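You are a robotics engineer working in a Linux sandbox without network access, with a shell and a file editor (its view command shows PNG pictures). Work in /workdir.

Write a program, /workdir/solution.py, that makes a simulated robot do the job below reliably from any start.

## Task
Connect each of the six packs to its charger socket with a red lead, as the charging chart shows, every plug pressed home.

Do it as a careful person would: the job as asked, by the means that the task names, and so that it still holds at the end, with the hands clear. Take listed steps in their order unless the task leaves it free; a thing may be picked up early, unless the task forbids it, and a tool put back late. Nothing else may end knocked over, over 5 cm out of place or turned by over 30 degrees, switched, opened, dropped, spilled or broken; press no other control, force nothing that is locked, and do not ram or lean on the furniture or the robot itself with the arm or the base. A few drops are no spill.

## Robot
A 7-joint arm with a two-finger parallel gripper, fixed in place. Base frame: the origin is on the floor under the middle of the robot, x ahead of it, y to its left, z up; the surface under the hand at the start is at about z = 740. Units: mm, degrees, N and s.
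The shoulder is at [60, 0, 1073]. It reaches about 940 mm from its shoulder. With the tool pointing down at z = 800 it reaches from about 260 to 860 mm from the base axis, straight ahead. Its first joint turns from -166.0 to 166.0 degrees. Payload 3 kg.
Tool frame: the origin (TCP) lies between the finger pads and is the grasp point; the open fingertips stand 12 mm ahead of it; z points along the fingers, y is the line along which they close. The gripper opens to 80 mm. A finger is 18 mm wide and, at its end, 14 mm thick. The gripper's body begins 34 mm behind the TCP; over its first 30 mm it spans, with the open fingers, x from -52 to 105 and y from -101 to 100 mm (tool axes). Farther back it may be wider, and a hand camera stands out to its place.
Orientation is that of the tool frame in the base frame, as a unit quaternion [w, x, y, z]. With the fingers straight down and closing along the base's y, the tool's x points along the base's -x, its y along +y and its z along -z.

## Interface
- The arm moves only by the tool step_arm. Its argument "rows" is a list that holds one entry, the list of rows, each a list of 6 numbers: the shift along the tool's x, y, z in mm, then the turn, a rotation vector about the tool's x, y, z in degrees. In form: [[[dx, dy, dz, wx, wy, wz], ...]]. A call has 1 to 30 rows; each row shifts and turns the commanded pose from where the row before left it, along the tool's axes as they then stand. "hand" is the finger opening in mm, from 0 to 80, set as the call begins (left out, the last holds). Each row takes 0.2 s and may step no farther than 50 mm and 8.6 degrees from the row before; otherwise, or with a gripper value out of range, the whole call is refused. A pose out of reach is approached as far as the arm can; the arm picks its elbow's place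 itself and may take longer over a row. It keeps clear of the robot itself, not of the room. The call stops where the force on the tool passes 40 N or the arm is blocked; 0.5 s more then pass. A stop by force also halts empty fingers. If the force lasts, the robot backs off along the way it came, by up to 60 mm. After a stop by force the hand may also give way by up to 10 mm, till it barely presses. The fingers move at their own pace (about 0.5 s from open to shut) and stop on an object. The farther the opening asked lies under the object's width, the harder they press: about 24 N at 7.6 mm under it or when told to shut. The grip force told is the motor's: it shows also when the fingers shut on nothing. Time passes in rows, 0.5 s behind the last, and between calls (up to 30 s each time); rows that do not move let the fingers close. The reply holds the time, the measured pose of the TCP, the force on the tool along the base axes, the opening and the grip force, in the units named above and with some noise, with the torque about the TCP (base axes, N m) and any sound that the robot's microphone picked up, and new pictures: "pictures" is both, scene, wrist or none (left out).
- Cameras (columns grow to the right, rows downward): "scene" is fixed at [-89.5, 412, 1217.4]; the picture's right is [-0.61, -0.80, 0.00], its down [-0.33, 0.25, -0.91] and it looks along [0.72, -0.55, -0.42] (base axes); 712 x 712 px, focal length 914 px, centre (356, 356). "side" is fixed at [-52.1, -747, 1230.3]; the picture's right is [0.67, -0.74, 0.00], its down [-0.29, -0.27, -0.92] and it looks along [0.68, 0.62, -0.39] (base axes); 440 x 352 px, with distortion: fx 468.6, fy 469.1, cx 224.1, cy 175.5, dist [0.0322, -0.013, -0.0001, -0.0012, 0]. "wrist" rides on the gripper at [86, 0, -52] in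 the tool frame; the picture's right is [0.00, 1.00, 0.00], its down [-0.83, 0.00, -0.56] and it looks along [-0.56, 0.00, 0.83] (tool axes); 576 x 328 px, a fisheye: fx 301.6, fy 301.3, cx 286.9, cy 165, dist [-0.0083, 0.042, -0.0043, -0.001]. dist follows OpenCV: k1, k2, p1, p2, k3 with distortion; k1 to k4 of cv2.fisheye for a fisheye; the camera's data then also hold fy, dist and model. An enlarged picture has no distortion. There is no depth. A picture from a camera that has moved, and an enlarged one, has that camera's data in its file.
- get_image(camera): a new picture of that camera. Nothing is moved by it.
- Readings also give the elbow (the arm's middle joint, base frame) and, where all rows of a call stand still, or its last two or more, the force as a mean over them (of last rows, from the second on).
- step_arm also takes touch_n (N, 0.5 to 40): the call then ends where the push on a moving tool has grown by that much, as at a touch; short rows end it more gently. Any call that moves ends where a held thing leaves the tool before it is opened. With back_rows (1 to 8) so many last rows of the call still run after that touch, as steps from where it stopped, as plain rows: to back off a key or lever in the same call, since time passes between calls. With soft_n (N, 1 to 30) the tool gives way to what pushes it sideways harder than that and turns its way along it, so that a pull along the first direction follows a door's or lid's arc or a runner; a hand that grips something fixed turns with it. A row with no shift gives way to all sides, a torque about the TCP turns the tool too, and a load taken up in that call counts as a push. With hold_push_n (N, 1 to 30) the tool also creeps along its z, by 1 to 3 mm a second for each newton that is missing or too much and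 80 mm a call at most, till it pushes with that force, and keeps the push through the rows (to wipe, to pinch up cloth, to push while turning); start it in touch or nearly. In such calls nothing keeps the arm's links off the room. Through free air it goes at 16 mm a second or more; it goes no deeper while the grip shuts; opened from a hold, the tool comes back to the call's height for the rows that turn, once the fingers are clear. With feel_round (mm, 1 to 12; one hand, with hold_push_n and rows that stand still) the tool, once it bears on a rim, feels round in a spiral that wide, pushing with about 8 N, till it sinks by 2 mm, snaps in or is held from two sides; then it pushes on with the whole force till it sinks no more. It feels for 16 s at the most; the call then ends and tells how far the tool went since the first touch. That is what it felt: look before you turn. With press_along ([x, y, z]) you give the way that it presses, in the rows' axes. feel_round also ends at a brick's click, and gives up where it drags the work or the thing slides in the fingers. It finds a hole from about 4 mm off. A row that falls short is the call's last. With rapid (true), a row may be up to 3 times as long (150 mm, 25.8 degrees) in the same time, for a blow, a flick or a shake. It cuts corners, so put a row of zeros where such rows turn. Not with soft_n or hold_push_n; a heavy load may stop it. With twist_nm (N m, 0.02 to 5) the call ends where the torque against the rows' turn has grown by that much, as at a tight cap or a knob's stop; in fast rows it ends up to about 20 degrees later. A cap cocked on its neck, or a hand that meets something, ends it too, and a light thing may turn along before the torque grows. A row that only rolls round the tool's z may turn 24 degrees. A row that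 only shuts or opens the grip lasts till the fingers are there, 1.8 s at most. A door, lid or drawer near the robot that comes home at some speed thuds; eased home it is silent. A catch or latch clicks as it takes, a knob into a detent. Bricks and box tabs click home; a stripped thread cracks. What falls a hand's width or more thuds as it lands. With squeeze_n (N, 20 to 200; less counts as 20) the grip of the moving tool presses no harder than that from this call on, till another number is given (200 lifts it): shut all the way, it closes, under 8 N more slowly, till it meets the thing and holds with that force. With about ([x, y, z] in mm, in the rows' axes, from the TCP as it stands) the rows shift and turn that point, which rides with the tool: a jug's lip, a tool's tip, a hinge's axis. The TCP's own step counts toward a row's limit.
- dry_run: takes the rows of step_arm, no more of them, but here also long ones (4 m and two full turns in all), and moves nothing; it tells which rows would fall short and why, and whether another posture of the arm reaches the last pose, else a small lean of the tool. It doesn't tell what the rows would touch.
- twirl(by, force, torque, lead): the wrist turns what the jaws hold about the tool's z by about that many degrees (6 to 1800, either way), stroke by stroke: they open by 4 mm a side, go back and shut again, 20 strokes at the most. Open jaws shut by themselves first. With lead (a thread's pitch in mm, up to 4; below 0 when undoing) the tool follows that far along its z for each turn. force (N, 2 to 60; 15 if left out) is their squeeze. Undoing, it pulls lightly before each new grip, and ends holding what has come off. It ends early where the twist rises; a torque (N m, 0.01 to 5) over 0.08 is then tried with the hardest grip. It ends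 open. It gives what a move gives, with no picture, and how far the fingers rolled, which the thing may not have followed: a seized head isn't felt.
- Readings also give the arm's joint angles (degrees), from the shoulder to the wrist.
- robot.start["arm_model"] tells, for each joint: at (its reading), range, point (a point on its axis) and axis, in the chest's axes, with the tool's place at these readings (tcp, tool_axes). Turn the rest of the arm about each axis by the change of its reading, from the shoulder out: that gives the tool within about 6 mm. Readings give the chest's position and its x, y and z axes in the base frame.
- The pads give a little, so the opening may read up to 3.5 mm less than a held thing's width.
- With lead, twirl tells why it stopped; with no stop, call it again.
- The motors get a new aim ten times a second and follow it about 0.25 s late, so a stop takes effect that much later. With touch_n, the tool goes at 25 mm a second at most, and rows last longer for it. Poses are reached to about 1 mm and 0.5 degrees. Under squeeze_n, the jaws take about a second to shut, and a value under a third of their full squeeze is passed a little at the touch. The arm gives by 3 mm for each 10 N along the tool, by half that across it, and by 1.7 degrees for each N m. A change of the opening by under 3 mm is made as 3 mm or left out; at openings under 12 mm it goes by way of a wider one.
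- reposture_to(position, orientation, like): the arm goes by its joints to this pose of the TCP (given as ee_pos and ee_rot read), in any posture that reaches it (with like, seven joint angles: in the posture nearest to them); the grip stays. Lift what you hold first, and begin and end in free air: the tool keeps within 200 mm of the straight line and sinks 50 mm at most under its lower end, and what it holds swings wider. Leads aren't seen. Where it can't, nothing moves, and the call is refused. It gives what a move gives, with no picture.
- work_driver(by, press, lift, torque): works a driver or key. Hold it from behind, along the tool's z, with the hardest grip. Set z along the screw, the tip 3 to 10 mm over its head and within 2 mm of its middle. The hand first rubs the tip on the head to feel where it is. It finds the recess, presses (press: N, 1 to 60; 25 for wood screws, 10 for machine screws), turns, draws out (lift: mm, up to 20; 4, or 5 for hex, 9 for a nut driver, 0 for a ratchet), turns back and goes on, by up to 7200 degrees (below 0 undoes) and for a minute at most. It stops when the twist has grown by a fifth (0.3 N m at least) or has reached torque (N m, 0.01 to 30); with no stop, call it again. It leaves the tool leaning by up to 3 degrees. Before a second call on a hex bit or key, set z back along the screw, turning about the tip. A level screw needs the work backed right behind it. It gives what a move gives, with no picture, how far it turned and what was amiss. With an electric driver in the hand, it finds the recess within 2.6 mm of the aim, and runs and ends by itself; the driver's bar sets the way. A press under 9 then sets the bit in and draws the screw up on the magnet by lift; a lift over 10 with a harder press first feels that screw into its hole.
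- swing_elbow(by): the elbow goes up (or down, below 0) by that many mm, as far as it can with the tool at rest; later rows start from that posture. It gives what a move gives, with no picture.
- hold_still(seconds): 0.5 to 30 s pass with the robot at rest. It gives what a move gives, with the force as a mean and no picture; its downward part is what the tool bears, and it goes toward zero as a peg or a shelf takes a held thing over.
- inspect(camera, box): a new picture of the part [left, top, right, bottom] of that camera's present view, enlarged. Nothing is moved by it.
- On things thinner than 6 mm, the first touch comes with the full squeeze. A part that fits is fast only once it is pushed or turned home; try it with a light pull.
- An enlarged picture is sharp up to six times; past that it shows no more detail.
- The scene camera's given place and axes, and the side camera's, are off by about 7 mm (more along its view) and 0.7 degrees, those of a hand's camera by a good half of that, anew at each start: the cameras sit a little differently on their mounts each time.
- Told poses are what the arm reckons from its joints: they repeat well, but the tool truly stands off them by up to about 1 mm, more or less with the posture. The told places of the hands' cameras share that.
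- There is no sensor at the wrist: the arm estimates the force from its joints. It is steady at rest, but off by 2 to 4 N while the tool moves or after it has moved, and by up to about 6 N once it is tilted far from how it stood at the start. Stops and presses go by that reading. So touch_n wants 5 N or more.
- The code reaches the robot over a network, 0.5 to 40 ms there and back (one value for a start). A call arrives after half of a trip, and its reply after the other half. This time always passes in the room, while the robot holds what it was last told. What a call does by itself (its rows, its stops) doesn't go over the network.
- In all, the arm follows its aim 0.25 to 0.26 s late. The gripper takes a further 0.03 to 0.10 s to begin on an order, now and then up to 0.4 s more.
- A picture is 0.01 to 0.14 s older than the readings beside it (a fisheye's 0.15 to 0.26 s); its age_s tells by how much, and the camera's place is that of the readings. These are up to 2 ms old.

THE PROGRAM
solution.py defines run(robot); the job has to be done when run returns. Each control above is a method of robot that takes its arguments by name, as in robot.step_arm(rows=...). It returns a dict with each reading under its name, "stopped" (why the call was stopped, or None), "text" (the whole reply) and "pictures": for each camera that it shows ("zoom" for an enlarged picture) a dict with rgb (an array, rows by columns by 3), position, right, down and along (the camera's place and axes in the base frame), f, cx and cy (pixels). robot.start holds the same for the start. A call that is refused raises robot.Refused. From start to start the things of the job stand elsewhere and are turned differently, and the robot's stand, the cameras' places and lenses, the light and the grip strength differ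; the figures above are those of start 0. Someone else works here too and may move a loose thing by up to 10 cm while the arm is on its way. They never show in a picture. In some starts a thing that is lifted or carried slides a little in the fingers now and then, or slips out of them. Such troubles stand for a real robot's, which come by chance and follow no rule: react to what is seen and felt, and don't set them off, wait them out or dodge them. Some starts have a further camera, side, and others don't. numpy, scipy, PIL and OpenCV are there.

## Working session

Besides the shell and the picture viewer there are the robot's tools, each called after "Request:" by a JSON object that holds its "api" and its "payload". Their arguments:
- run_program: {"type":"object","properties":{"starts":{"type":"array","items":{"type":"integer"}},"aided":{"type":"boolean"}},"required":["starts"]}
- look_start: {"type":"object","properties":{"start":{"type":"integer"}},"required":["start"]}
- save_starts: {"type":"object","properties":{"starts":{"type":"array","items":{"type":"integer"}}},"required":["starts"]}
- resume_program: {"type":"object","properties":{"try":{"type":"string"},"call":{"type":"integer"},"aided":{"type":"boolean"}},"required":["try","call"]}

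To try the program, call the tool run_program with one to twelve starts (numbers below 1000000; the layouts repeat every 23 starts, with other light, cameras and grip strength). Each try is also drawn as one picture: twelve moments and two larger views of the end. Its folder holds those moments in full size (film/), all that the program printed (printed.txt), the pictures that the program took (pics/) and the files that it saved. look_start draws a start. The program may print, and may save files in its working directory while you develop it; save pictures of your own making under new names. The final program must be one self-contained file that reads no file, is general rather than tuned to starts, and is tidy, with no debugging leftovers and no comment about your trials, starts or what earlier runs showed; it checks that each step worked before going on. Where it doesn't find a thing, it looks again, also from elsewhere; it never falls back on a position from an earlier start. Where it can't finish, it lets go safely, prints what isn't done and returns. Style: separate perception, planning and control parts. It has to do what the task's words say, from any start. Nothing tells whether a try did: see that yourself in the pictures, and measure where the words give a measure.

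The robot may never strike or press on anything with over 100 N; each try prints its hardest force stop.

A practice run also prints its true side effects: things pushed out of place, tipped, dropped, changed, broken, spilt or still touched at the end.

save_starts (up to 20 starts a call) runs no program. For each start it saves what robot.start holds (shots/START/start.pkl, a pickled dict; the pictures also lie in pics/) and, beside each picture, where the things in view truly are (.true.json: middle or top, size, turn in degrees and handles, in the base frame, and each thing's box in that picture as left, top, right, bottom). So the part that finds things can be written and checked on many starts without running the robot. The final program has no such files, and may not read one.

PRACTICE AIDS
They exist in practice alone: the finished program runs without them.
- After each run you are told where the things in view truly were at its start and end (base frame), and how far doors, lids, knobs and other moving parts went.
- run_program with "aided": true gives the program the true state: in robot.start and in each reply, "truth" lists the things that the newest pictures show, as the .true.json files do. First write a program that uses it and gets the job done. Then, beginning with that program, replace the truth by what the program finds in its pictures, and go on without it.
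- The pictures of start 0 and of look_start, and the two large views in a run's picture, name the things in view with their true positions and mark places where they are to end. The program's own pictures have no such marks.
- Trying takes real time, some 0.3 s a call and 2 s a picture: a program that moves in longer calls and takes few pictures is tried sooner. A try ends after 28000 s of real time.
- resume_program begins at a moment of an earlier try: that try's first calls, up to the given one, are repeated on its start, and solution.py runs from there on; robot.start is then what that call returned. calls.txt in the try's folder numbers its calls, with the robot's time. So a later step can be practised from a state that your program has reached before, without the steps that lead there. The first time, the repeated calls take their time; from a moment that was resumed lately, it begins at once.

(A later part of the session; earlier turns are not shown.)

```bash
cd /workdir; ls; wc -l src/*.py; cat dev/log.sh; cat dev/build.sh
```

```text
__pycache__
dev
pics
runs
shots
solution.py
src
start0
v
  156 src/a_head.py
   98 src/b_view.py
  103 src/c_station.py
  312 src/d_plugs.py
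   50 src/e_chart.py
  100 src/f_cables.py
  324 src/g_plan.py
  129 src/h_arm.py
  327 src/i_skills.py
  156 src/j_job.py
 1755 total
#!/bin/bash
# log.sh run [from_s [to_s]] : compact dbg log
grep -v -e pressed -e CAL -e '^Not yet' -e '^Pack ' /workdir/runs/$1/dbg.txt | awk -v a=${2:-0} -v b=${3:-99999} '{if ($1 ~ /^[0-9]+s$/) t=$1+0} t>=a && t<=b' | sed -e 's/  */ /g' -e 's/ err\[[^]]*\]//' -e 's/ tilt[0-9]*//' -e 's/\([0-9]\)\.[0-9]*\([] ]\)/\1\2/g' -e 's/\[ /[/g' -e 's/ \]/]/g' -e "s/ \['snap'\]//" -e 's/ [pc][1-6]:[-0-9.]*\/[0-3]\b//g' -e 's/ dz.*//' -e 's/TROUBLE in /!/' -e 's/\(!\S* .\{22\}\).*/\1/' -e 's/STOP \(.\{48\}\)[^[]*/STOP \1/' | cut -c1-150 | awk '/ held/{printf "%s", " d" $(NF-1) ($NF=="T"?"T":""); next} /peck/{printf "%s", ($2=="True"?" pk":" px"); next} /PACK|CHARGER| pick|!/{printf "%s", " | " $0; next} {printf "\n%s", $0}'; echo
#!/bin/bash
# build.sh test.py  -> dev build; build.sh -> final
cd /workdir
if [ -z "$1" ]; then cat src/*.py > solution.py; else cat src/*.py dev/hook.py "$@" > solution.py; fi
python3 -m py_compile solution.py
```

```bash
cd /workdir; cat src/j_job.py
```

```text
# ---------------------------------------------------------------------------
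# The job
# ---------------------------------------------------------------------------

def move_lead(arm, site, view, grasp, heading=270):
    """Lay out a loose lead, by about this grasp.  A plug is first measured closely."""
    if grasp.plug is not None:
        site.tried.append(grasp.pose)
        plug = measure_plug(arm, site, grasp.plug)
        site.tried.pop()
        rough, grasp = grasp, best_grasp(site, carrying_grasps(plug), view)
        if grasp is None:
            site.tried.append(rough.pose)
            return
    pick(arm, site, grasp)
    lay_out(arm, heading)


def fetch_lead(arm, site, side):
    """Bring a loose lead, best from this side of the station, to the free part of the table or a step nearer to it."""
    for x, y in ((50, 260), (50, -260), (-110, 320), (-110, -320), (170, 200), (170, -200), (60, 400), (60, -400)):
        view = look_at(arm, site, vec(x, y * side, 0), 370, 328)
        grasp = best_hold(site, view, loose_plugs(view), lambda place: True)
        if grasp is not None:
            return move_lead(arm, site, view, grasp)
        sweep = best_rake(site, view)
        if sweep is not None:
            return rake(arm, *sweep)
    raise Trouble("no loose lead is found")


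def take_loose_lead(arm, site, side):
    """Grip a lead, best one for this side, by a plug that points the way the hand will face at the pack.

    Returns the grasp and that heading."""
    for swerve, tilt in ((0, 30), (0, 30), (25, 20), (-25, 20), (0, 10), (0, 30)):
        rest(arm)
        view = look_at(arm, site, vec(-110, 0, 0), 370, 440, 180 + swerve, tilt)
        plugs = loose_plugs(view)
        plug, heading = best_end(site, view, plugs, side)
        if plug is not None and lies_ready(plug, heading):
            grasps = steep_grasps(measure_plug(arm, site, plug))
            grasp = best_grasp(site, [grasp for grasp in grasps if grasp.width == PLUG_WIDTH])
            if grasp is not None:
                pick(arm, site, grasp)
                return grasp, heading
        grasp = plug and best_grasp(site, carrying_grasps(plug), view) or best_hold(site, view, plugs, in_front)
        if grasp is None:
            fetch_lead(arm, site, side)
        else:
            move_lead(arm, site, view, grasp, heading or 270)
    raise Trouble("no lead could be laid out")


def find_free_end(arm, site, pack):
    """The free plug of the lead that is plugged into a pack."""
    anchor, side = site.sockets[pack], site.trailing[pack]
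    for x, y, heading in ((-70, 50, 0), (-70, 80, -40), (-70, -50, 0), (50, 80, 0), (50, -40, 0), (-50, -30, 40)):
        view = look_at(arm, site, vec(x, anchor[1] + side * y, 20), 340, 328, 180 + side * heading, 20)
        plugs = [plug for plug in loose_plugs(view) if np.linalg.norm(plug.origin - anchor) < 250]
        odds = [cable_between(view, site.plug_in(pack), plug) - 3 * pitch_of(plug) for plug in plugs]
        if np.isfinite(odds).any():
            return measure_plug(arm, site, plugs[int(np.argmin(odds))])
    raise Trouble("the free end of a lead is not to be seen")


def begin_lead(arm, site, chart):
    """Plug a loose lead into one of the free packs."""
    packs = set(range(6)) - site.plugged
    grasp, heading = take_loose_lead(arm, site, side_of(next_pack(chart, packs)))
    plug_into_pack(arm, site, arm.tool.relative(grasp.plug), next_pack(chart, packs, trailing_side(heading)), heading)


def finish_lead(arm, site, pack, socket):
    """Plug a lead's free end into the charger or, where it can't be gripped for that, draw it to the front."""
    rest(arm)
    anchor, plug = site.sockets[pack], find_free_end(arm, site, pack)
    outward = heading_of(plug.axes[:, 0] + 0.5 * unit(plug.origin - anchor))
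    steep = best_grasp(site, steep_grasps(plug, outward))
    grasp = steep or best_grasp(site, carrying_grasps(plug) + neck_grasps(plug))
    if grasp is None:
        raise Trouble("the hand has no room at the free end of a lead")
    pick(arm, site, grasp)
    held, place = arm.tool.relative(plug), grasp.pose
    if steep is None or place[0] > PACK_FRONT:
        heading = 135 if place[3] < 180 else 225
        place = pose_at(free_spot(site, anchor + 155 * towards(heading), heading), heading)
        over = orbit(anchor, arm.pose, place) if plug.origin[0] > PACK_FRONT else [at_level(place, 60)]
        arm.go(at_level(arm.pose, max(arm.pose[2] + 10, over[0][2] - 20)), *over, step=12, swing=6)
    if steep is None:
        return set_down(arm, pose_at((*place[:2], grasp.pose[2] - lowest_point(plug)), place[3], *grasp.pose[4:]))
    return plug_into_charger(arm, site, held, place, pack, socket)


def advance(arm, site, chart, attempts):
    """Finish the lead that is half done, or begin the next.  A lead that can't be finished is taken out again."""
    pack = next((pack for pack, socket in enumerate(chart) if (pack in site.plugged) != (socket in site.plugged)), None)
    if pack is None:
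        return begin_lead(arm, site, chart)
    attempts[pack] += 1
    if pack in site.plugged and attempts[pack] % 7:
        return finish_lead(arm, site, pack, chart[pack])
    unplug(arm, site, pack if pack in site.plugged else chart[pack])
    return lay_out(arm, 270)


def secure_plugs(arm, site, presses):
    """Look at the plugs, and press home one that is not.  Returns whether nothing is left to be done."""
    arm.sounds.clear()
    site.unseated = check_plugs(arm, site)
    for socket, seat in site.unseated.items():
        if seat is not None and presses[socket] < 3:
            presses[socket] += 1
            reseat(arm, site, socket, seat)
            return False
    return len(site.plugged) == 12


def connect_all(arm, site, chart):
    """Join the packs to their sockets.  The plugs are checked at the end, and when one is heard to pop out."""
    attempts, presses = Counter(), Counter()
    for _ in range(MOST_STEPS):
        try:
            if len(site.plugged) < 12 and "pop" not in arm.sounds:
                advance(arm, site, chart, attempts)
            elif secure_plugs(arm, site, presses):
                return
        except Trouble as trouble:
            print(f"Not yet: {trouble}.")
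            free_the_hand(arm)


def report(site, chart):
    for pack, socket in enumerate(chart):
        if not {pack, socket} <= site.plugged:
            state = "NOT connected"
        elif {pack, socket} & set(site.unseated):
            state = "connected, but a plug is NOT seen to be home"
        else:
            state = "connected"
        print(f"Pack {pack + 1} from the left, charger socket {socket - 5}: {state}.")


def run(robot):
    arm = Arm(robot)
    try:
        site = find_site(arm)
        chart = read_chart(arm, site)
    except Trouble as trouble:
        print(f"No pack is connected: {trouble}.")
        return
    connect_all(arm, site, chart)
    rest(arm)
    report(site, chart)
```

```bash
cd /workdir; cat src/a_head.py src/b_view.py src/c_station.py
```

```text
"""Connect six battery packs to their charger sockets, as the charging chart shows.

The plugs lie flat and the sockets face up.  So each plug is gripped across its
width, swivelled upright in the fingers against the front of a pack, measured in
the hand and pressed into its socket.

Lengths are in mm and angles in degrees.  After the survey everything is told in
the station frame: origin on the table under the middle of the row of pack
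sockets, x towards the charger, y to the left, z up.  A tool pose is a position,
a heading (the way the tool's x, and so its camera, points) and a tilt (by which
the fingers point towards the heading).
"""
import itertools
from collections import Counter
from dataclasses import dataclass, replace

import cv2
import numpy as np
from scipy import ndimage
from scipy.optimize import least_squares, linear_sum_assignment
from scipy.spatial.transform import Rotation

# ---------------------------------------------------------------------------
# Shapes of the things and of the hand
# ---------------------------------------------------------------------------

TABLE_GUESS = 740.0
PITCH = 50.0
ROW_GAP = 97.3
PACK_TOP = 33.0
CHARGER_TOP = 51.0
PACK_FRONT = -17.0
CHARGER_BACK = 165.0
SOCKET_RIM = (16.1, 8.8)
# Lowest and highest corners of the packs, their strap, their plate, the charger, its feet and the chart.
STATION_BOXES = [((PACK_FRONT, -146, 0), (57, 146, PACK_TOP)), ((21, -160, 0), (31, 160, 40)),
                 ((-26, -163, 0), (66, 163, 4)), ((76, -153, 0), (CHARGER_BACK, 153, CHARGER_TOP)),
                 ((108, -178, 0), (137, 178, 7)), ((275, -700, 0), (500, 400, 0.5))]
WORK_REACH = (330.0, 520.0)

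# A plug's frame has its origin at the tip, x out of the nose and y across the width.
# Its parts: from x, to x, width, thickness, chamfer of the +y side, radius of the edges.
PLUG_PARTS = ((-9.0, 0.0, 13.6, 6.6, 1.4, 1.0),
              (-19.0, -7.1, 15.7, 7.4, 1.9, 0.0),
              (-32.2, -16.5, 16.8, 9.6, 0.0, 1.2))
PLUG_LENGTH, PLUG_WIDTH, PLUG_THICKNESS = 32.2, 17.0, 10.0
BOOT_END, BOOT_RADIUS = 38.7, 3.9
CABLE_RADIUS = 2.4
CABLE_LENGTH = 215.0
GRIP_BEHIND_TIP = 24.5
HOME_DEPTH = 8.3

CAMERA_AT = np.array([86.0, 0.0, -52.0])
CAMERA_ALONG = np.array([-0.562, 0.0, 0.827])
SHOULDER = np.array([60.0, 0.0, 1073.0])
TRAVEL_HEIGHT = 175.0
LAY_OUT_X = -135.0
STEEPEST_TILT = 46.0
GIVE = 0.35  # mm by which the arm gives for each newton
MOST_STEPS = 40
UP = np.array([0.0, 0.0, 1.0])


class Trouble(Exception):
    """A step did not work."""


# ---------------------------------------------------------------------------
# Geometry
# ---------------------------------------------------------------------------

def vec(*values):
    return np.array(values, float)


def unit(v):
    return v / (np.linalg.norm(v, axis=-1, keepdims=True) + 1e-12)


def turn(rotvec):
    return Rotation.from_rotvec(rotvec, degrees=True).as_matrix()


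def towards(heading):
    return vec(np.cos(np.radians(heading)), np.sin(np.radians(heading)), 0)


def heading_of(v):
    return float(np.degrees(np.arctan2(v[1], v[0])))


def nearest_turn(angle, to):
    """The angle, give or take whole turns, that lies nearest to another."""
    return angle + 360 * round((to - angle) / 360)


def box_points(low, high, spacing):
    sides = [np.linspace(a, b, max(2, int((b - a) / spacing) + 1)) for a, b in zip(low, high)]
    return np.stack(np.meshgrid(*sides), -1).reshape(-1, 3)


def box_distance(points, boxes):
    """How far each point lies from the nearest box; below zero inside it."""
    low, high = np.moveaxis(np.array(boxes, float), 1, 0)
    beyond = np.maximum(low - points[..., None, :], points[..., None, :] - high)
    return (np.linalg.norm(np.maximum(beyond, 0), axis=-1) + np.minimum(beyond.max(-1), 0)).min(-1)


def tool_axes(heading, tilt=0.0, lean=0.0):
    return Rotation.from_euler("ZYX", [heading, -tilt, 180 + lean], degrees=True).as_matrix()


def pose_at(place, heading, tilt=0.0, lean=0.0):
    return vec(*place, heading, tilt, lean)


def raised(pose, by):
    return pose + vec(0, 0, by, 0, 0, 0)


def at_level(pose, z):
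    return raised(pose, z - pose[2])


@dataclass
class Frame:
    """A place and three axes (the columns of a matrix)."""
    origin: np.ndarray
    axes: np.ndarray

    def outward(self, points):
        return np.asarray(points, float) @ self.axes.T + self.origin

    def inward(self, points):
        return (np.asarray(points, float) - self.origin) @ self.axes

    def carry(self, inner):
        return Frame(self.outward(inner.origin), self.axes @ inner.axes)

    def relative(self, outer):
        return Frame(self.inward(outer.origin), self.axes.T @ outer.axes)


def level_frame(x, y, z, heading):
    return Frame(vec(x, y, z), turn([0, 0, heading]))


def tool_frame(pose):
    return Frame(pose[:3], tool_axes(*pose[3:]))


def nominal_sockets():
    """The six pack sockets and the six charger sockets, each row from the left."""
    return np.array([[x, (2.5 - k) * PITCH, z]
                     for x, z in ((0, PACK_TOP), (ROW_GAP, CHARGER_TOP)) for k in range(6)])


# ---------------------------------------------------------------------------
# Perception: pictures
# ---------------------------------------------------------------------------

@dataclass
class View:
    """An enlarged picture of the hand camera, with the tool's pose as it was taken."""
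    rgb: np.ndarray
    tool: Frame
    told: Frame
    focal: float
    centre: np.ndarray
    mount: np.ndarray

    def camera(self, mount=None):
        """The camera's pose, put right by the measured error of its mount."""
        mount = self.mount if mount is None else mount
        return self.tool.carry(Frame(self.told.origin + mount[:3], turn(mount[3:]) @ self.told.axes))

    def project(self, points, mount=None):
        local = self.camera(mount).inward(points)
        return local[..., :2] / np.maximum(local[..., 2:], 1.0) * self.focal + self.centre

    def rays(self, pixels):
        flat = (np.asarray(pixels, float) - self.centre) / self.focal
        return np.concatenate([flat, np.ones_like(flat[..., :1])], -1) @ self.camera().axes.T

    def at_height(self, pixels, z):
        eye, rays = self.camera().origin, self.rays(pixels)
        return eye + rays * (z - eye[2]) / np.minimum(rays[..., 2:], -1e-3)

    def shows(self, pixels, margin=0):
        size = np.array(self.rgb.shape[1::-1])
        return ((pixels >= margin) & (pixels <= size - 1 - margin)).all(-1)

    def colours(self, points):
        return sample(self.rgb, self.project(points))


def sample(image, pixels):
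    """The image's values at pixel positions of any shape; zero outside it."""
    flat = np.asarray(pixels, np.float32).reshape(-1, 2)
    padded = np.zeros(((len(flat) // 1024 + 1) * 1024, 2), np.float32)
    padded[:len(flat)] = flat
    values = cv2.remap(image, padded.reshape(-1, 1024, 2), None, cv2.INTER_LINEAR)
    return values.reshape((-1,) + image.shape[2:])[:len(flat)].reshape(
        np.shape(pixels)[:-1] + image.shape[2:])


def ramp(values, low, high):
    return np.clip((values - low) / (high - low), 0, 1)


def white_balance(rgb):
    """Gains that make the table, which fills most of an overview, grey."""
    pixels = rgb.reshape(-1, 3).astype(np.float32)
    top = pixels.max(1)
    grey = pixels[(top > 70) & (top < 245) & (top - pixels.min(1) < 0.25 * top)]
    if len(grey) < 1000:
        return np.ones(3, np.float32)
    return np.median(grey.mean(1, keepdims=True) / grey, axis=0).astype(np.float32)


def hue_saturation(rgb):
    hsv = cv2.cvtColor(np.asarray(rgb, np.float32).reshape(-1, 1, 3), cv2.COLOR_RGB2HSV)
    hsv = hsv.reshape(np.shape(rgb))
    return (hsv[..., 0] + 60) % 360 - 60, hsv[..., 1] * hsv[..., 2] / (hsv[..., 2] + 8)


def yellowness(rgb):
    hue, saturation = hue_saturation(rgb)
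    return (ramp(hue, 20, 29) * ramp(hue, 58, 50) * ramp(saturation, 0.17, 0.42)).astype(np.float32)


def redness(rgb):
    hue, saturation = hue_saturation(rgb)
    return (ramp(hue, -25, -15) * ramp(hue, 22, 15) * ramp(saturation, 0.25, 0.5)).astype(np.float32)


def black_out(view, shapes):
    """Blacken the yellow where convex shapes, each given by its corners, show in a view."""
    mask = np.zeros(view.rgb.shape[:2], np.uint8)
    for corners in shapes:
        cv2.fillConvexPoly(mask, cv2.convexHull(view.project(corners).round().astype(np.int32)), 1)
    view.rgb[(mask > 0) & ndimage.binary_dilation(yellowness(view.rgb) > 0.15)] = 0


def blobs(mask, least):
    """The pixels (column, row) of each connected part of a mask."""
    labels, _ = ndimage.label(mask)
    found = []
    for number, window in enumerate(ndimage.find_objects(labels), 1):
        rows, columns = np.nonzero(labels[window] == number)
        if len(rows) >= least:
            found.append(np.stack([columns + window[1].start, rows + window[0].start], 1).astype(float))
    return found


# ---------------------------------------------------------------------------
# Perception: the sockets
# ---------------------------------------------------------------------------

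def find_station(view, table):
    """The station's frame, from the two rows of yellow socket frames; None if not in view."""
    marks = np.array([part.mean(0) for part in blobs(yellowness(view.rgb) > 0.4, 25)])
    if len(marks) < 8:
        return None
    on_packs = view.at_height(marks, table + PACK_TOP)[:, :2]
    on_charger = view.at_height(marks, table + CHARGER_TOP)[:, :2]
    sockets = nominal_sockets()
    best, best_score = None, 7.0
    for a, b in itertools.permutations(on_charger, 2):
        span = np.linalg.norm(a - b)
        steps = round(span / PITCH)
        heading = heading_of(a - b) - 90
        if not 2 <= steps <= 5 or abs(span / steps - PITCH) > 3 or towards(heading)[:2] @ unit(a + b) < 0:
            continue
        axes = turn([0, 0, heading])
        for first in range(6, 12 - steps):
            middle = axes @ (sockets[first] + sockets[first + steps]) / 2
            frame = Frame(vec(*((a + b) / 2 - middle[:2]), table), axes)
            expected = frame.outward(sockets)[:, None, :2]
            misses = np.r_[np.linalg.norm(expected[:6] - on_packs, axis=2).min(1),
                           np.linalg.norm(expected[6:] - on_charger, axis=2).min(1)]
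            score = np.clip(1 - (misses / 12) ** 2, 0, 1).sum()
            if score > best_score:
                best, best_score = frame, score
    return best


def measure_socket(view, place, axes, reach):
    """The pixel of a socket's middle, from the edges of its rim; None if they are not clear."""
    grid = np.arange(-140, 141) / 10
    points = place + grid[:, None, None] * axes[:, 0] + grid[None, :, None] * axes[:, 1]
    if not view.shows(view.project(points[::280, ::280])).all():
        return None
    colours = view.colours(points)
    warm = colours[..., 0] - colours[..., 2]
    profiles = warm[:, abs(grid) < 2.5].mean(1), warm[abs(grid) < 5].mean(0)
    middle = []
    for profile, size in zip(profiles, SOCKET_RIM):
        slope = ndimage.gaussian_filter1d(profile, 3, order=1)
        apart = round(size * 5)
        shifts = np.nonzero(abs(grid) <= reach)[0]
        centre = shifts[np.argmax(np.minimum(-slope[shifts - apart], slope[shifts + apart]))]
        edges = []
        for side in (-1, 1):
            window = slice(centre + side * apart - 10, centre + side * apart + 11)
            weight = np.clip(side * slope[window], 0, None) ** 2
            if weight.max() < 1:
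                return None
            edges.append(weight @ grid[window] / weight.sum())
        if abs(edges[1] - edges[0] - size) > 0.7:
            return None
        middle.append(np.mean(edges))
    return view.project(place + axes[:, :2] @ middle)


def seen_empty(views, place):
    """Whether the bare rim of a socket shows in at least two of these views."""
    return sum(measure_socket(view, place, np.eye(3), 1.5) is not None for view in views) >= 2


def calibrate(views, station):
    """Fit the station's frame, the rows' places in it and the error of the camera's mount."""
    def unpack(x):
        frame = station.carry(level_frame(*x[6:10]))
        sockets = nominal_sockets()
        middle = sockets[6:].mean(0)
        sockets[6:] = level_frame(*(middle + x[10:13]), x[13]).outward(sockets[6:] - middle)
        return x[:6], frame, sockets

    def misses(x, seen):
        mount, frame, sockets = unpack(x)
        places = frame.outward(sockets)
        out = [x[:3] / 30, x[3:6] / 3, x[10:14] / 3]
        for view, numbers, pixels in seen:
            distance = np.linalg.norm(places[numbers] - view.camera().origin, axis=1, keepdims=True)
            out.append(((view.project(places[numbers], mount) - pixels) * distance / view.focal).ravel())
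        return np.concatenate(out)

    x = np.r_[views[0].mount, np.zeros(8)]
    for reach in (4.5, 4.5, 3, 1.5):
        mount, frame, sockets = unpack(x)
        seen = []
        for view in views:
            view.mount = mount
            found = {k: measure_socket(view, place, frame.axes, reach)
                     for k, place in enumerate(frame.outward(sockets))}
            numbers = [k for k in found if found[k] is not None]
            if numbers:
                seen.append((view, numbers, np.array([found[k] for k in numbers])))
        if not seen:
            return None
        fit = least_squares(misses, x, args=(seen,), loss="soft_l1", f_scale=0.3)
        x = fit.x
    if sum(len(numbers) >= 3 for _, numbers, _ in seen) < len(views) - 1 or np.median(abs(fit.fun)) > 0.5:
        return None
    return unpack(x)
```

```bash
cd /workdir; cat src/d_plugs.py src/e_chart.py src/f_cables.py
```

```text
# ---------------------------------------------------------------------------
# Perception: the plugs
# ---------------------------------------------------------------------------

def part_corners(back, front, width, thickness, chamfer, radius):
    y, z = width / 2 - radius, thickness / 2 - radius
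    section = [(-y, z), (y - chamfer, z), (y, z - chamfer)]
    return np.array([(x, across, side * up) for x in (back + radius, front - radius)
                     for across, up in section for side in (-1, 1)])


PLUG_CORNERS = np.array([part_corners(*part) for part in PLUG_PARTS])
NO_ROLL = [0, 1, 2, 4, 5]


def plug_frame(middle, heading, pitch=0.0, roll=0.0):
    """The frame of a plug whose nose dips by the pitch."""
    axes = turn([0, 0, heading]) @ turn([0, pitch, 0]) @ turn([roll, 0, 0])
    return Frame(middle + axes[:, 0] * PLUG_LENGTH / 2, axes)


def along_plug(plug, behind_tip):
    return plug.origin - np.multiply.outer(behind_tip, plug.axes[:, 0])


def middle_of(plug):
    return along_plug(plug, PLUG_LENGTH / 2)


@dataclass
class Outline:
    """The edge of a yellow patch.  Where it is hidden, something may lie in front of the plug."""
    view: View
    pixels: np.ndarray
    hidden: np.ndarray
    patch: np.ndarray
    spacing: float

    def near(self, plug, within):
        """The part of the outline that lies near a plug's silhouette."""
        keep = self.misses(plug) < within
        return Outline(self.view, self.pixels[keep], self.hidden[keep], self.patch, self.spacing)

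    def misses(self, plug):
        """How far each pixel of the edge lies outside the plug's silhouette, in mm."""
        camera = self.view.camera()
        local = camera.inward(plug.outward(PLUG_CORNERS))
        corners = local[..., :2] / local[..., 2:]
        edge = (self.pixels - self.view.centre) / self.view.focal
        distances = []
        for part, flat, depth in zip(PLUG_PARTS, corners, local[..., 2].mean(1)):
            hull = flat[cv2.convexHull((flat * 1000).astype(np.float32), returnPoints=False)[:, 0]]
            normals = unit(np.roll(hull, -1, 0) - hull) @ [[0, -1], [1, 0]]
            distances.append((edge @ normals.T - (hull * normals).sum(1)).max(1) * depth - part[5])
        distance = np.min(distances, 0)
        return np.where(self.hidden, np.maximum(distance, 0), distance)

    def boot_seen(self, plug):
        """How well the colours behind a plug fit its black boot and red cable, from 0 to 1."""
        across = np.linspace(-3, 3, 7)[:, None, None] * plug.axes[:, 1]
        colours = self.view.colours(along_plug(plug, np.arange(34.0, 48.0)) + across)
        yellow = np.median(sample(self.view.rgb, self.patch)[:, 0])
        black = ramp(colours[:, :4].max(-1), 0.45 * yellow, 0.3 * yellow)
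        return float(np.sort(black, 0)[-3:].mean() + np.sort(redness(colours[:, 7:]), 0)[-2:].mean()) / 2


def yellow_outlines(view, depth, on_table=True):
    """The outlines of all yellow patches of about a plug's size, at about this distance.

    On the table, patches that only a cable parts count as one."""
    per_mm = view.focal / depth
    rgb = cv2.GaussianBlur(view.rgb, (0, 0), 0.7)
    yellow, red = yellowness(rgb) > 0.3, redness(rgb) > 0.5
    warmth = rgb[..., 0] - rgb[..., 2]

    def disc(radius):
        return cv2.getStructuringElement(cv2.MORPH_ELLIPSE, (2 * int(radius * per_mm + 0.5) + 1,) * 2)

    core = cv2.morphologyEx(yellow.astype(np.uint8), cv2.MORPH_OPEN, disc(0.9))
    if on_table:
        gaps = cv2.morphologyEx(core, cv2.MORPH_CLOSE, disc(5)) & cv2.dilate(red.astype(np.uint8), disc(1.5))
        rows, columns = np.nonzero(gaps & ~core)
        off_packs = box_distance(view.at_height(np.stack([columns, rows], 1), PACK_TOP), STATION_BOXES[:1]) > 1
        core[rows[off_packs], columns[off_packs]] = 1
    outlines = []
    for patch in blobs(core, 110 * per_mm ** 2):
        columns, rows = patch.astype(int).T
        near = np.zeros(yellow.shape, np.uint8)
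        near[rows, columns] = 1
        mask = (cv2.dilate(near, disc(1.0)) > 0) & yellow & (warmth > 0.45 * np.median(warmth[rows, columns]))
        contours = cv2.findContours(mask.astype(np.uint8), cv2.RETR_EXTERNAL, cv2.CHAIN_APPROX_NONE)[0]
        contours = [contour[:, 0] for contour in contours if len(contour) > 12 * per_mm]
        if not contours:
            continue
        every = int(0.7 * per_mm) + 1
        pixels = np.concatenate(contours).astype(float)[::every]
        smooth = cv2.GaussianBlur(mask.astype(np.float32), (0, 0), 1.5)
        outward = -unit(np.stack([sample(smooth, pixels + step) - sample(smooth, pixels - step)
                                  for step in np.eye(2)], 1))
        beyond = sample(rgb, pixels + outward * (1.5 + 0.8 * per_mm))
        hidden = (redness(beyond) > 0.3) | (beyond.max(1) < 0.3 * np.median(rgb[rows, columns, 0]))
        outlines.append(Outline(view, pixels + 0.5 * outward, hidden, patch, every / per_mm))
    return outlines


def fit_plug(outlines, guess, free, extra=None):
    """Move a plug along and about its own axes (0 to 5) till it fills the outlines.

    Returns the plug and its mean miss.  extra gives further misses for a plug."""
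    pivot = vec(-PLUG_LENGTH / 2, 0, 0)

    def moved(x):
        change = np.zeros(6)
        change[free] = x
        axes = turn(change[3:] * 4)
        return guess.carry(Frame(change[:3] + pivot - axes @ pivot, axes))

    def misses(x):
        plug = moved(x)
        return np.concatenate([outline.misses(plug) for outline in outlines] + ([extra(plug)] if extra else []))

    x = np.zeros(len(free))
    for scale in (2.0, 0.3):
        for _ in range(8):
            now = misses(x)
            slopes = np.stack([(misses(x + 0.02 * step) - now) / 0.02 for step in np.eye(len(x))], 1)
            weighted = slopes.T / (1 + (now / scale) ** 2)
            change = np.linalg.solve(weighted @ slopes + 0.05 * np.eye(len(x)), -weighted @ now)
            x += change / max(1, abs(change).max() / 4)
            if abs(change).max() < 0.03 * scale:
                break
    seen = np.concatenate([~outline.hidden for outline in outlines])
    final = np.minimum(abs(misses(x)[:len(seen)]), 2)
    return moved(x), float(final.sum() / max(seen.sum(), 1)) + (seen.mean() < 0.25)


def fit_lying(outline):
    """The plug, lying flat on the table, that fits an outline best, and its miss."""
    points = outline.view.at_height(outline.patch, PLUG_THICKNESS / 2)
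    axis = np.linalg.eigh(np.cov(points.T))[1][:, -1]
    fits = [fit_plug([outline], plug_frame(points.mean(0), heading_of(side * axis)), [0, 1, 5]) for side in (-1, 1)]
    return min(fits, key=lambda fit: fit[1] - 0.5 * outline.boot_seen(fit[0]))


def pitch_of(plug):
    return float(np.degrees(np.arcsin(-plug.axes[2, 0])))


def lowest_point(plug):
    return plug.outward(PLUG_CORNERS)[..., 2].min() - 1.0


def fit_anyhow(outlines, middle=None):
    """The plug, in any attitude, that fits outlines from one or more views, and its miss.

    Without a rough middle the plug is taken to touch the table."""
    def rate(plug, miss):
        return miss - 0.5 * np.mean([outline.boot_seen(plug) for outline in outlines])

    def on_table(plug):
        return [lowest_point(plug)] * 10

    guesses = []
    for heading, pitch, roll in itertools.product(range(0, 360, 30), (0, 35, 65), (0, 60, 120)):
        place = middle
        if middle is None:
            height = -lowest_point(plug_frame(np.zeros(3), heading, pitch, roll))
            place = outlines[0].view.at_height(outlines[0].patch.mean(0), height)
        plug = plug_frame(place, heading, pitch, roll)
        guesses.append((rate(plug, np.mean([abs(outline.misses(plug)).mean() for outline in outlines]) / 3), plug))
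    guesses.sort(key=lambda guess: guess[0])
    fits = [fit_plug(outlines, plug, list(range(6)), on_table if middle is None else None) for _, plug in guesses[:8]]
    best = min(fits, key=lambda fit: rate(*fit))
    flipped = best[0].carry(Frame(np.zeros(3), turn([180, 0, 0])))
    other = fit_plug(outlines, flipped, list(range(6)), on_table if middle is None else None)
    return min(best, other, key=lambda fit: rate(*fit))


def meeting_point(outlines):
    """Where the lines of sight to the patches come closest together."""
    rays = [unit(outline.view.rays(outline.patch.mean(0))) for outline in outlines]
    across = [np.eye(3) - np.outer(ray, ray) for ray in rays]
    return np.linalg.solve(sum(across), sum(a @ o.view.camera().origin for a, o in zip(across, outlines)))


def outline_at(view, place, within, on_table=True):
    """The outline that lies nearest to a point as the view shows it, or None."""
    depth = view.camera().inward(place)[2]
    pixel = view.project(place)
    outlines = [(np.linalg.norm(outline.patch.mean(0) - pixel) * depth / view.focal, outline)
                for outline in yellow_outlines(view, depth, on_table)]
    off, nearest = min(outlines, key=lambda pair: pair[0], default=(np.inf, None))
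    return nearest if off < within else None


def held_frame(grip, dip, roll):
    """A plug in the tool's frame, gripped at a point, its nose dipping from x towards z."""
    axes = turn([0, -dip, 0]) @ turn([180 + roll, 0, 0])
    return Frame(grip + GRIP_BEHIND_TIP * axes[:, 0], axes)


def dip_of(held):
    return float(np.degrees(np.arctan2(held.axes[2, 0], held.axes[0, 0])))


def sharpened(view, pixels, plug):
    """An outline of these points near a plug's edge, moved to where the colours of its two sides mix evenly."""
    def outline(points):
        return Outline(view, points, np.zeros(len(points), bool), points, 0.0)

    outward = unit(np.stack([outline(pixels + step).misses(plug) - outline(pixels).misses(plug) for step in np.eye(2)], 1))
    profiles = sample(view.rgb, pixels[:, None] + np.arange(-6, 6.5, 0.5)[:, None] * outward[:, None])
    inside, outside = profiles[:, :4].mean(1), profiles[:, -4:].mean(1)
    contrast = inside - outside
    share = ((profiles - outside[:, None]) * contrast[:, None]).sum(2) / ((contrast ** 2).sum(1, keepdims=True) + 1)
    return outline(pixels + outward * (share.clip(0, 1).sum(1, keepdims=True) * 0.5 - 6.25))


def reach_of(held):
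    """How far a held plug stands out beyond the TCP."""
    return held.outward(PLUG_CORNERS[0])[:, 2].max() + PLUG_PARTS[0][5]


def across_width(held):
    return abs(held.axes[1, 1]) > 0.5


def fit_roughly(outline, plug, free, extra):
    """Fit a plug to the part of an outline that lies near it; None if there is none."""
    for within in (7.0, 1.2):
        part = outline.near(plug, within)
        if len(part.pixels) < 20:
            return None
        plug = fit_plug([part], plug, free, extra)[0]
    return plug


def fit_upright(outline, plug, extra):
    """Fit a held plug by its front half and by its boot, as its rear face mirrors the hand."""
    view = outline.view
    line = view.project(along_plug(plug, np.arange(22.0, 42.0, 0.1)) + [BOOT_RADIUS, 0, 0])
    red = sample(cv2.blur(view.rgb[..., 0], (9, 3)), line)
    black = red < 0.5 * np.median(red[:30])

    def boot(plug):
        base = along_plug(plug, PLUG_LENGTH) + BOOT_RADIUS * unit(np.cross([0, 1, 0], plug.axes[:, 0]))
        return [(view.project(base)[1] - line[np.argmax(black), 1]) / 10] * 6 + extra(plug)

    for within in (4.0, 1.0):
        part = outline.near(plug, within)
        front = part.pixels[(part.pixels[:, 1] < view.project(along_plug(plug, 13.0) + [4, 0, 0])[1]) & ~part.hidden]
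        if len(front) < 15 or not black.any():
            return None
        plug = fit_plug([sharpened(view, front, plug)], plug, NO_ROLL, boot)[0]
    return plug


def fit_held(view, reach=None):
    """The plug between the fingers, in the tool's frame; None if it is not seen well.

    A plug that is gripped across its thickness shows its narrow side, which does not
    tell its distance: for such a plug its reach beyond the TCP has to be given."""
    view = View(view.rgb, level_frame(0, 0, 0, 0), view.told, view.focal, view.centre, view.mount)
    outline = outline_at(view, vec(0, 0, 13), 25, on_table=False)
    if outline is None:
        return None

    def felt(plug):
        return [] if reach is None else [(reach_of(plug) - reach) / 4] * 30

    def fitting(plug):
        if plug is None or abs(plug.origin[1]) > 3 or (reach is not None and dip_of(plug) < 25):
            return 0.0
        return (abs(outline.misses(plug)[~outline.hidden]) < 0.35).sum() * outline.spacing

    rolls = (0, 180) if reach is None else (90, 270)
    plugs = [fit_roughly(outline, held_frame(vec(-4, 0, 7), dip, roll), NO_ROLL, felt)
             for dip in (15, 40, 65) for roll in rolls]
    guesses = [fit_roughly(outline, held_frame(vec(-6, 0, 7), 90, roll), [0, 1, 2], felt) for roll in rolls]
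    upright = [fit_upright(outline, plug, felt) for plug in guesses + [max(plugs, key=fitting)] if plug is not None]
    upright = max((plug for plug in upright if plug is not None and dip_of(plug) > 68), key=fitting, default=None)
    best = max(plugs, key=fitting)
    if fitting(upright) > max(30, 0.75 * fitting(best)):
        return Frame(upright.origin + [0.7, 0, 0], upright.axes)
    if fitting(best) < 35:
        return None
    part = outline.near(best, 0.8)
    first, last = view.project(along_plug(best, vec(17, 31)))[:, 1]
    shaded = (part.pixels[:, 1] > first) & (part.pixels[:, 1] < last)
    return fit_plug([sharpened(view, part.pixels[~shaded & ~part.hidden], best)], best, NO_ROLL, felt)[0]


def seat_of(views, home):
    """How far the back of a plug stands off the place that it has when home; None if no plug shows there.

    What is looked for is the edge between the yellow back and the black boot, on the side of each camera."""
    back, shifts = along_plug(home, PLUG_LENGTH), box_points((-8, -8, -2), (8, 8, 9), 0.5)
    edges = [np.zeros(len(shifts))]
    for view in views:
        if view.shows(view.project(back), 30):
            facing = heading_of(view.camera().origin - back)
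            ring = np.array([towards(facing + angle) for angle in range(-90, 91, 30)])
            outer, inner = (view.colours(back + 0.9 * UP + shifts[:, None] + radius * ring) for radius in (4.0, 2.9))
            edges.append((yellowness(outer) * ramp(inner[..., 0] / (outer[..., 0] + 1), 0.9, 0.1)).mean(1))
    edge = np.sort(edges, 0)[-3:].mean(0)
    return shifts[np.argmax(edge)] if edge.max() > 0.28 else None


def is_home(seat):
    return seat is not None and seat[2] < 1.8 and np.hypot(*seat[:2]) < 4.6


# ---------------------------------------------------------------------------
# Perception: the chart
# ---------------------------------------------------------------------------

def chart_colours(view):
    """The colours of the chart's swatches for the sockets 1 to 6; None if they are not all seen.

    The swatches stand in a row, and a red line leads from each up to its number."""
    rgb = cv2.GaussianBlur(view.rgb, (0, 0), 1.0)
    red = 1 - rgb[..., 1] / (rgb[..., 0] + 5)
    coloured = ndimage.binary_opening(hue_saturation(rgb)[1] > 0.35, iterations=4)
    marks = np.array([part.mean(0) for part in blobs(coloured, 300)]).reshape(-1, 2)
    marks = marks[view.at_height(marks, CHARGER_TOP)[:, 0] > CHARGER_BACK]
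    leftward = view.camera().axes[1, :2]
    best, best_score = None, 9.0
    for a, b in itertools.permutations(marks, 2):
        for steps in range(3, 6):
            step = (b - a) / steps
            pitch = np.linalg.norm(step)
            if step @ leftward > -0.8 * pitch:
                continue
            upward = vec(step[1], -step[0])
            line = (np.linspace(-0.3, 0.3, 25)[:, None, None] * step + np.linspace(0.7, 1.0, 6)[:, None] * upward)
            for first in range(6 - steps):
                slots = a + (np.arange(6) - first)[:, None] * step
                misses = np.linalg.norm(slots[:, None] - marks, axis=2).min(1) / pitch
                lines = sample(red, slots[:, None, None] + line).mean(2).max(1)
                score = ramp(misses, 0.4, 0.15).sum() + ramp(lines, 0.1, 0.25).sum()
                if score > best_score and view.shows(slots, pitch / 3).all():
                    best, best_score = slots, score
    return None if best is None else sample(cv2.GaussianBlur(rgb, (0, 0), 2.0), best)


def pack_colours(view):
    """The colours of the packs from the left, taken beside their sockets."""
    beside = np.array([(x, y, 0) for x in (-8, 0, 8) for y in (-16, -13, 13, 16)])
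    return np.median(view.colours(nominal_sockets()[:6, None] + beside), axis=1)


def match_colours(packs, swatches):
    """For each pack the number (from 0) of the swatch of its colour; None if that is not clear."""
    def tint(colours):
        hue, saturation = hue_saturation(colours)
        return ramp(saturation, 0.12, 0.3) * np.exp(1j * np.radians(hue))

    apart = abs(tint(packs)[:, None] - tint(swatches))
    chosen = linear_sum_assignment(apart)[1]
    return chosen.tolist() if apart[range(6), chosen].max() < 0.5 else None


# ---------------------------------------------------------------------------
# Perception: the leads
# ---------------------------------------------------------------------------

def behind_station(view, points):
    """Whether the lines of sight to these points meet the station."""
    pixels = view.project(points)
    return np.any([box_distance(view.at_height(pixels, z), STATION_BOXES) < 2 for z in (4, 12, 20, 33, 51)], axis=0)


def resting_place(view, pixel):
    """Where a plug that shows at a pixel is, if it rests on the table or on the station."""
    points = view.at_height(pixel, np.arange(71.0, 4.0, -2.0)[:, None])
    on_station = box_distance(points, STATION_BOXES[:5]) < PLUG_THICKNESS / 2
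    return points[np.argmax(on_station) if on_station.any() else -1]


def loose_plugs(view):
    """The plugs that are in no socket, as well as one view tells."""
    plugs = []
    for outline in yellow_outlines(view, view.camera().origin[2]):
        place = resting_place(view, outline.patch.mean(0))
        if place[0] > WORK_REACH[0] or abs(place[1]) > WORK_REACH[1]:
            continue
        if place[2] > PLUG_THICKNESS:
            plug, miss = fit_anyhow([outline], place)
        else:
            plug, miss = fit_lying(outline)
            if miss > 0.45 or outline.boot_seen(plug) < 0.65:
                standing, its_miss = fit_anyhow([outline])
                if standing.axes[2, 0] < -0.25 and its_miss < 0.7 * miss:
                    plug, miss = standing, its_miss
        if miss < 0.9 and outline.boot_seen(plug) > 0.6:
            plugs.append(plug)
    return plugs


def cable_stretches(view):
    """Middles and headings of nearly straight stretches of the cables that lie on the table."""
    xs, ys = np.arange(-WORK_REACH[0], WORK_REACH[0]), np.arange(-WORK_REACH[1], WORK_REACH[1])
    grid = np.stack(np.broadcast_arrays(xs[:, None], ys, CABLE_RADIUS), -1)
    red = redness(view.colours(grid)) > 0.5
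    for patch in blobs(red, 1):
        if np.hypot(*np.ptp(patch, axis=0)) < 60:
            red[tuple(patch.astype(int).T[::-1])] = False
    depth = ndimage.distance_transform_edt(red)
    ridge = (depth >= 1.9) & (depth > ndimage.maximum_filter(depth, 3) - 0.5) & (ndimage.maximum_filter(depth, 13) < 4.2)
    points = grid[ridge]
    points = points[~behind_station(view, points)]
    stretches = []
    for point in points:
        if any(np.linalg.norm(point - taken) < 10 for taken, _ in stretches[-40:]):
            continue
        near = points[np.linalg.norm(points - point, axis=1) < 13]
        if len(near) < 15:
            continue
        spread, axes = np.linalg.eigh(np.cov(near[:, :2].T))
        if spread[1] > 40 and spread[0] < 2.5:
            stretches.append((near.mean(0), heading_of(axes[:, 1])))
    return stretches


def clutter(view, points):
    """The share of these points of the table on which something lies."""
    colours = view.colours(points)
    dark = colours.max(-1) < 0.4 * np.median(view.rgb[::8, ::8, 1])
    hue, saturation = hue_saturation(colours)
    coloured = saturation > np.where(abs(hue - 210) < 25, 0.55, 0.3)
    return float(np.mean((dark | coloured) & ~behind_station(view, points)))


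def bend_of(view, plug):
    """How far the first bend of a lying plug's cable goes to the plug's left."""
    place, heading = along_plug(plug, BOOT_END), heading_of(-plug.axes[:, 0])
    place[2] = CABLE_RADIUS + 1
    for _ in range(9):
        swerves = np.arange(-40, 41, 5)
        ways = np.array([towards(heading + swerve) for swerve in swerves])
        red = redness(view.colours(place + np.arange(3, 14)[:, None, None] * ways)).sum(0)
        heading += swerves[np.argmax(ndimage.uniform_filter1d(red, 3) - abs(swerves) / 100)]
        place = place + 6 * towards(heading)
    return np.cross(plug.axes[:, 0], place - plug.origin)[2]


def cable_between(view, first, second):
    """How long the red line is that joins two plugs in a view, in mm; infinite if none does."""
    ends = np.array([along_plug(plug, BOOT_END + 5) for plug in (first, second)])
    per_mm = view.focal / view.camera().inward(ends)[:, 2].mean()
    shrink = 1 / (2 * per_mm)
    red = cv2.resize(redness(view.rgb), None, fx=shrink, fy=shrink, interpolation=cv2.INTER_AREA) > 0.25
    red = ndimage.binary_dilation(red)
    rows, columns = np.indices(red.shape)
    reached, goal = (np.hypot(columns - x, rows - y) < 4 for x, y in view.project(ends) * shrink)
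    for step in range(int(CABLE_LENGTH * 0.65)):
        reached = ndimage.binary_dilation(reached, ndimage.generate_binary_structure(2, 1 + step % 2)) & red
        if (reached & goal).any():
            return 2.0 * step
    return np.inf
```

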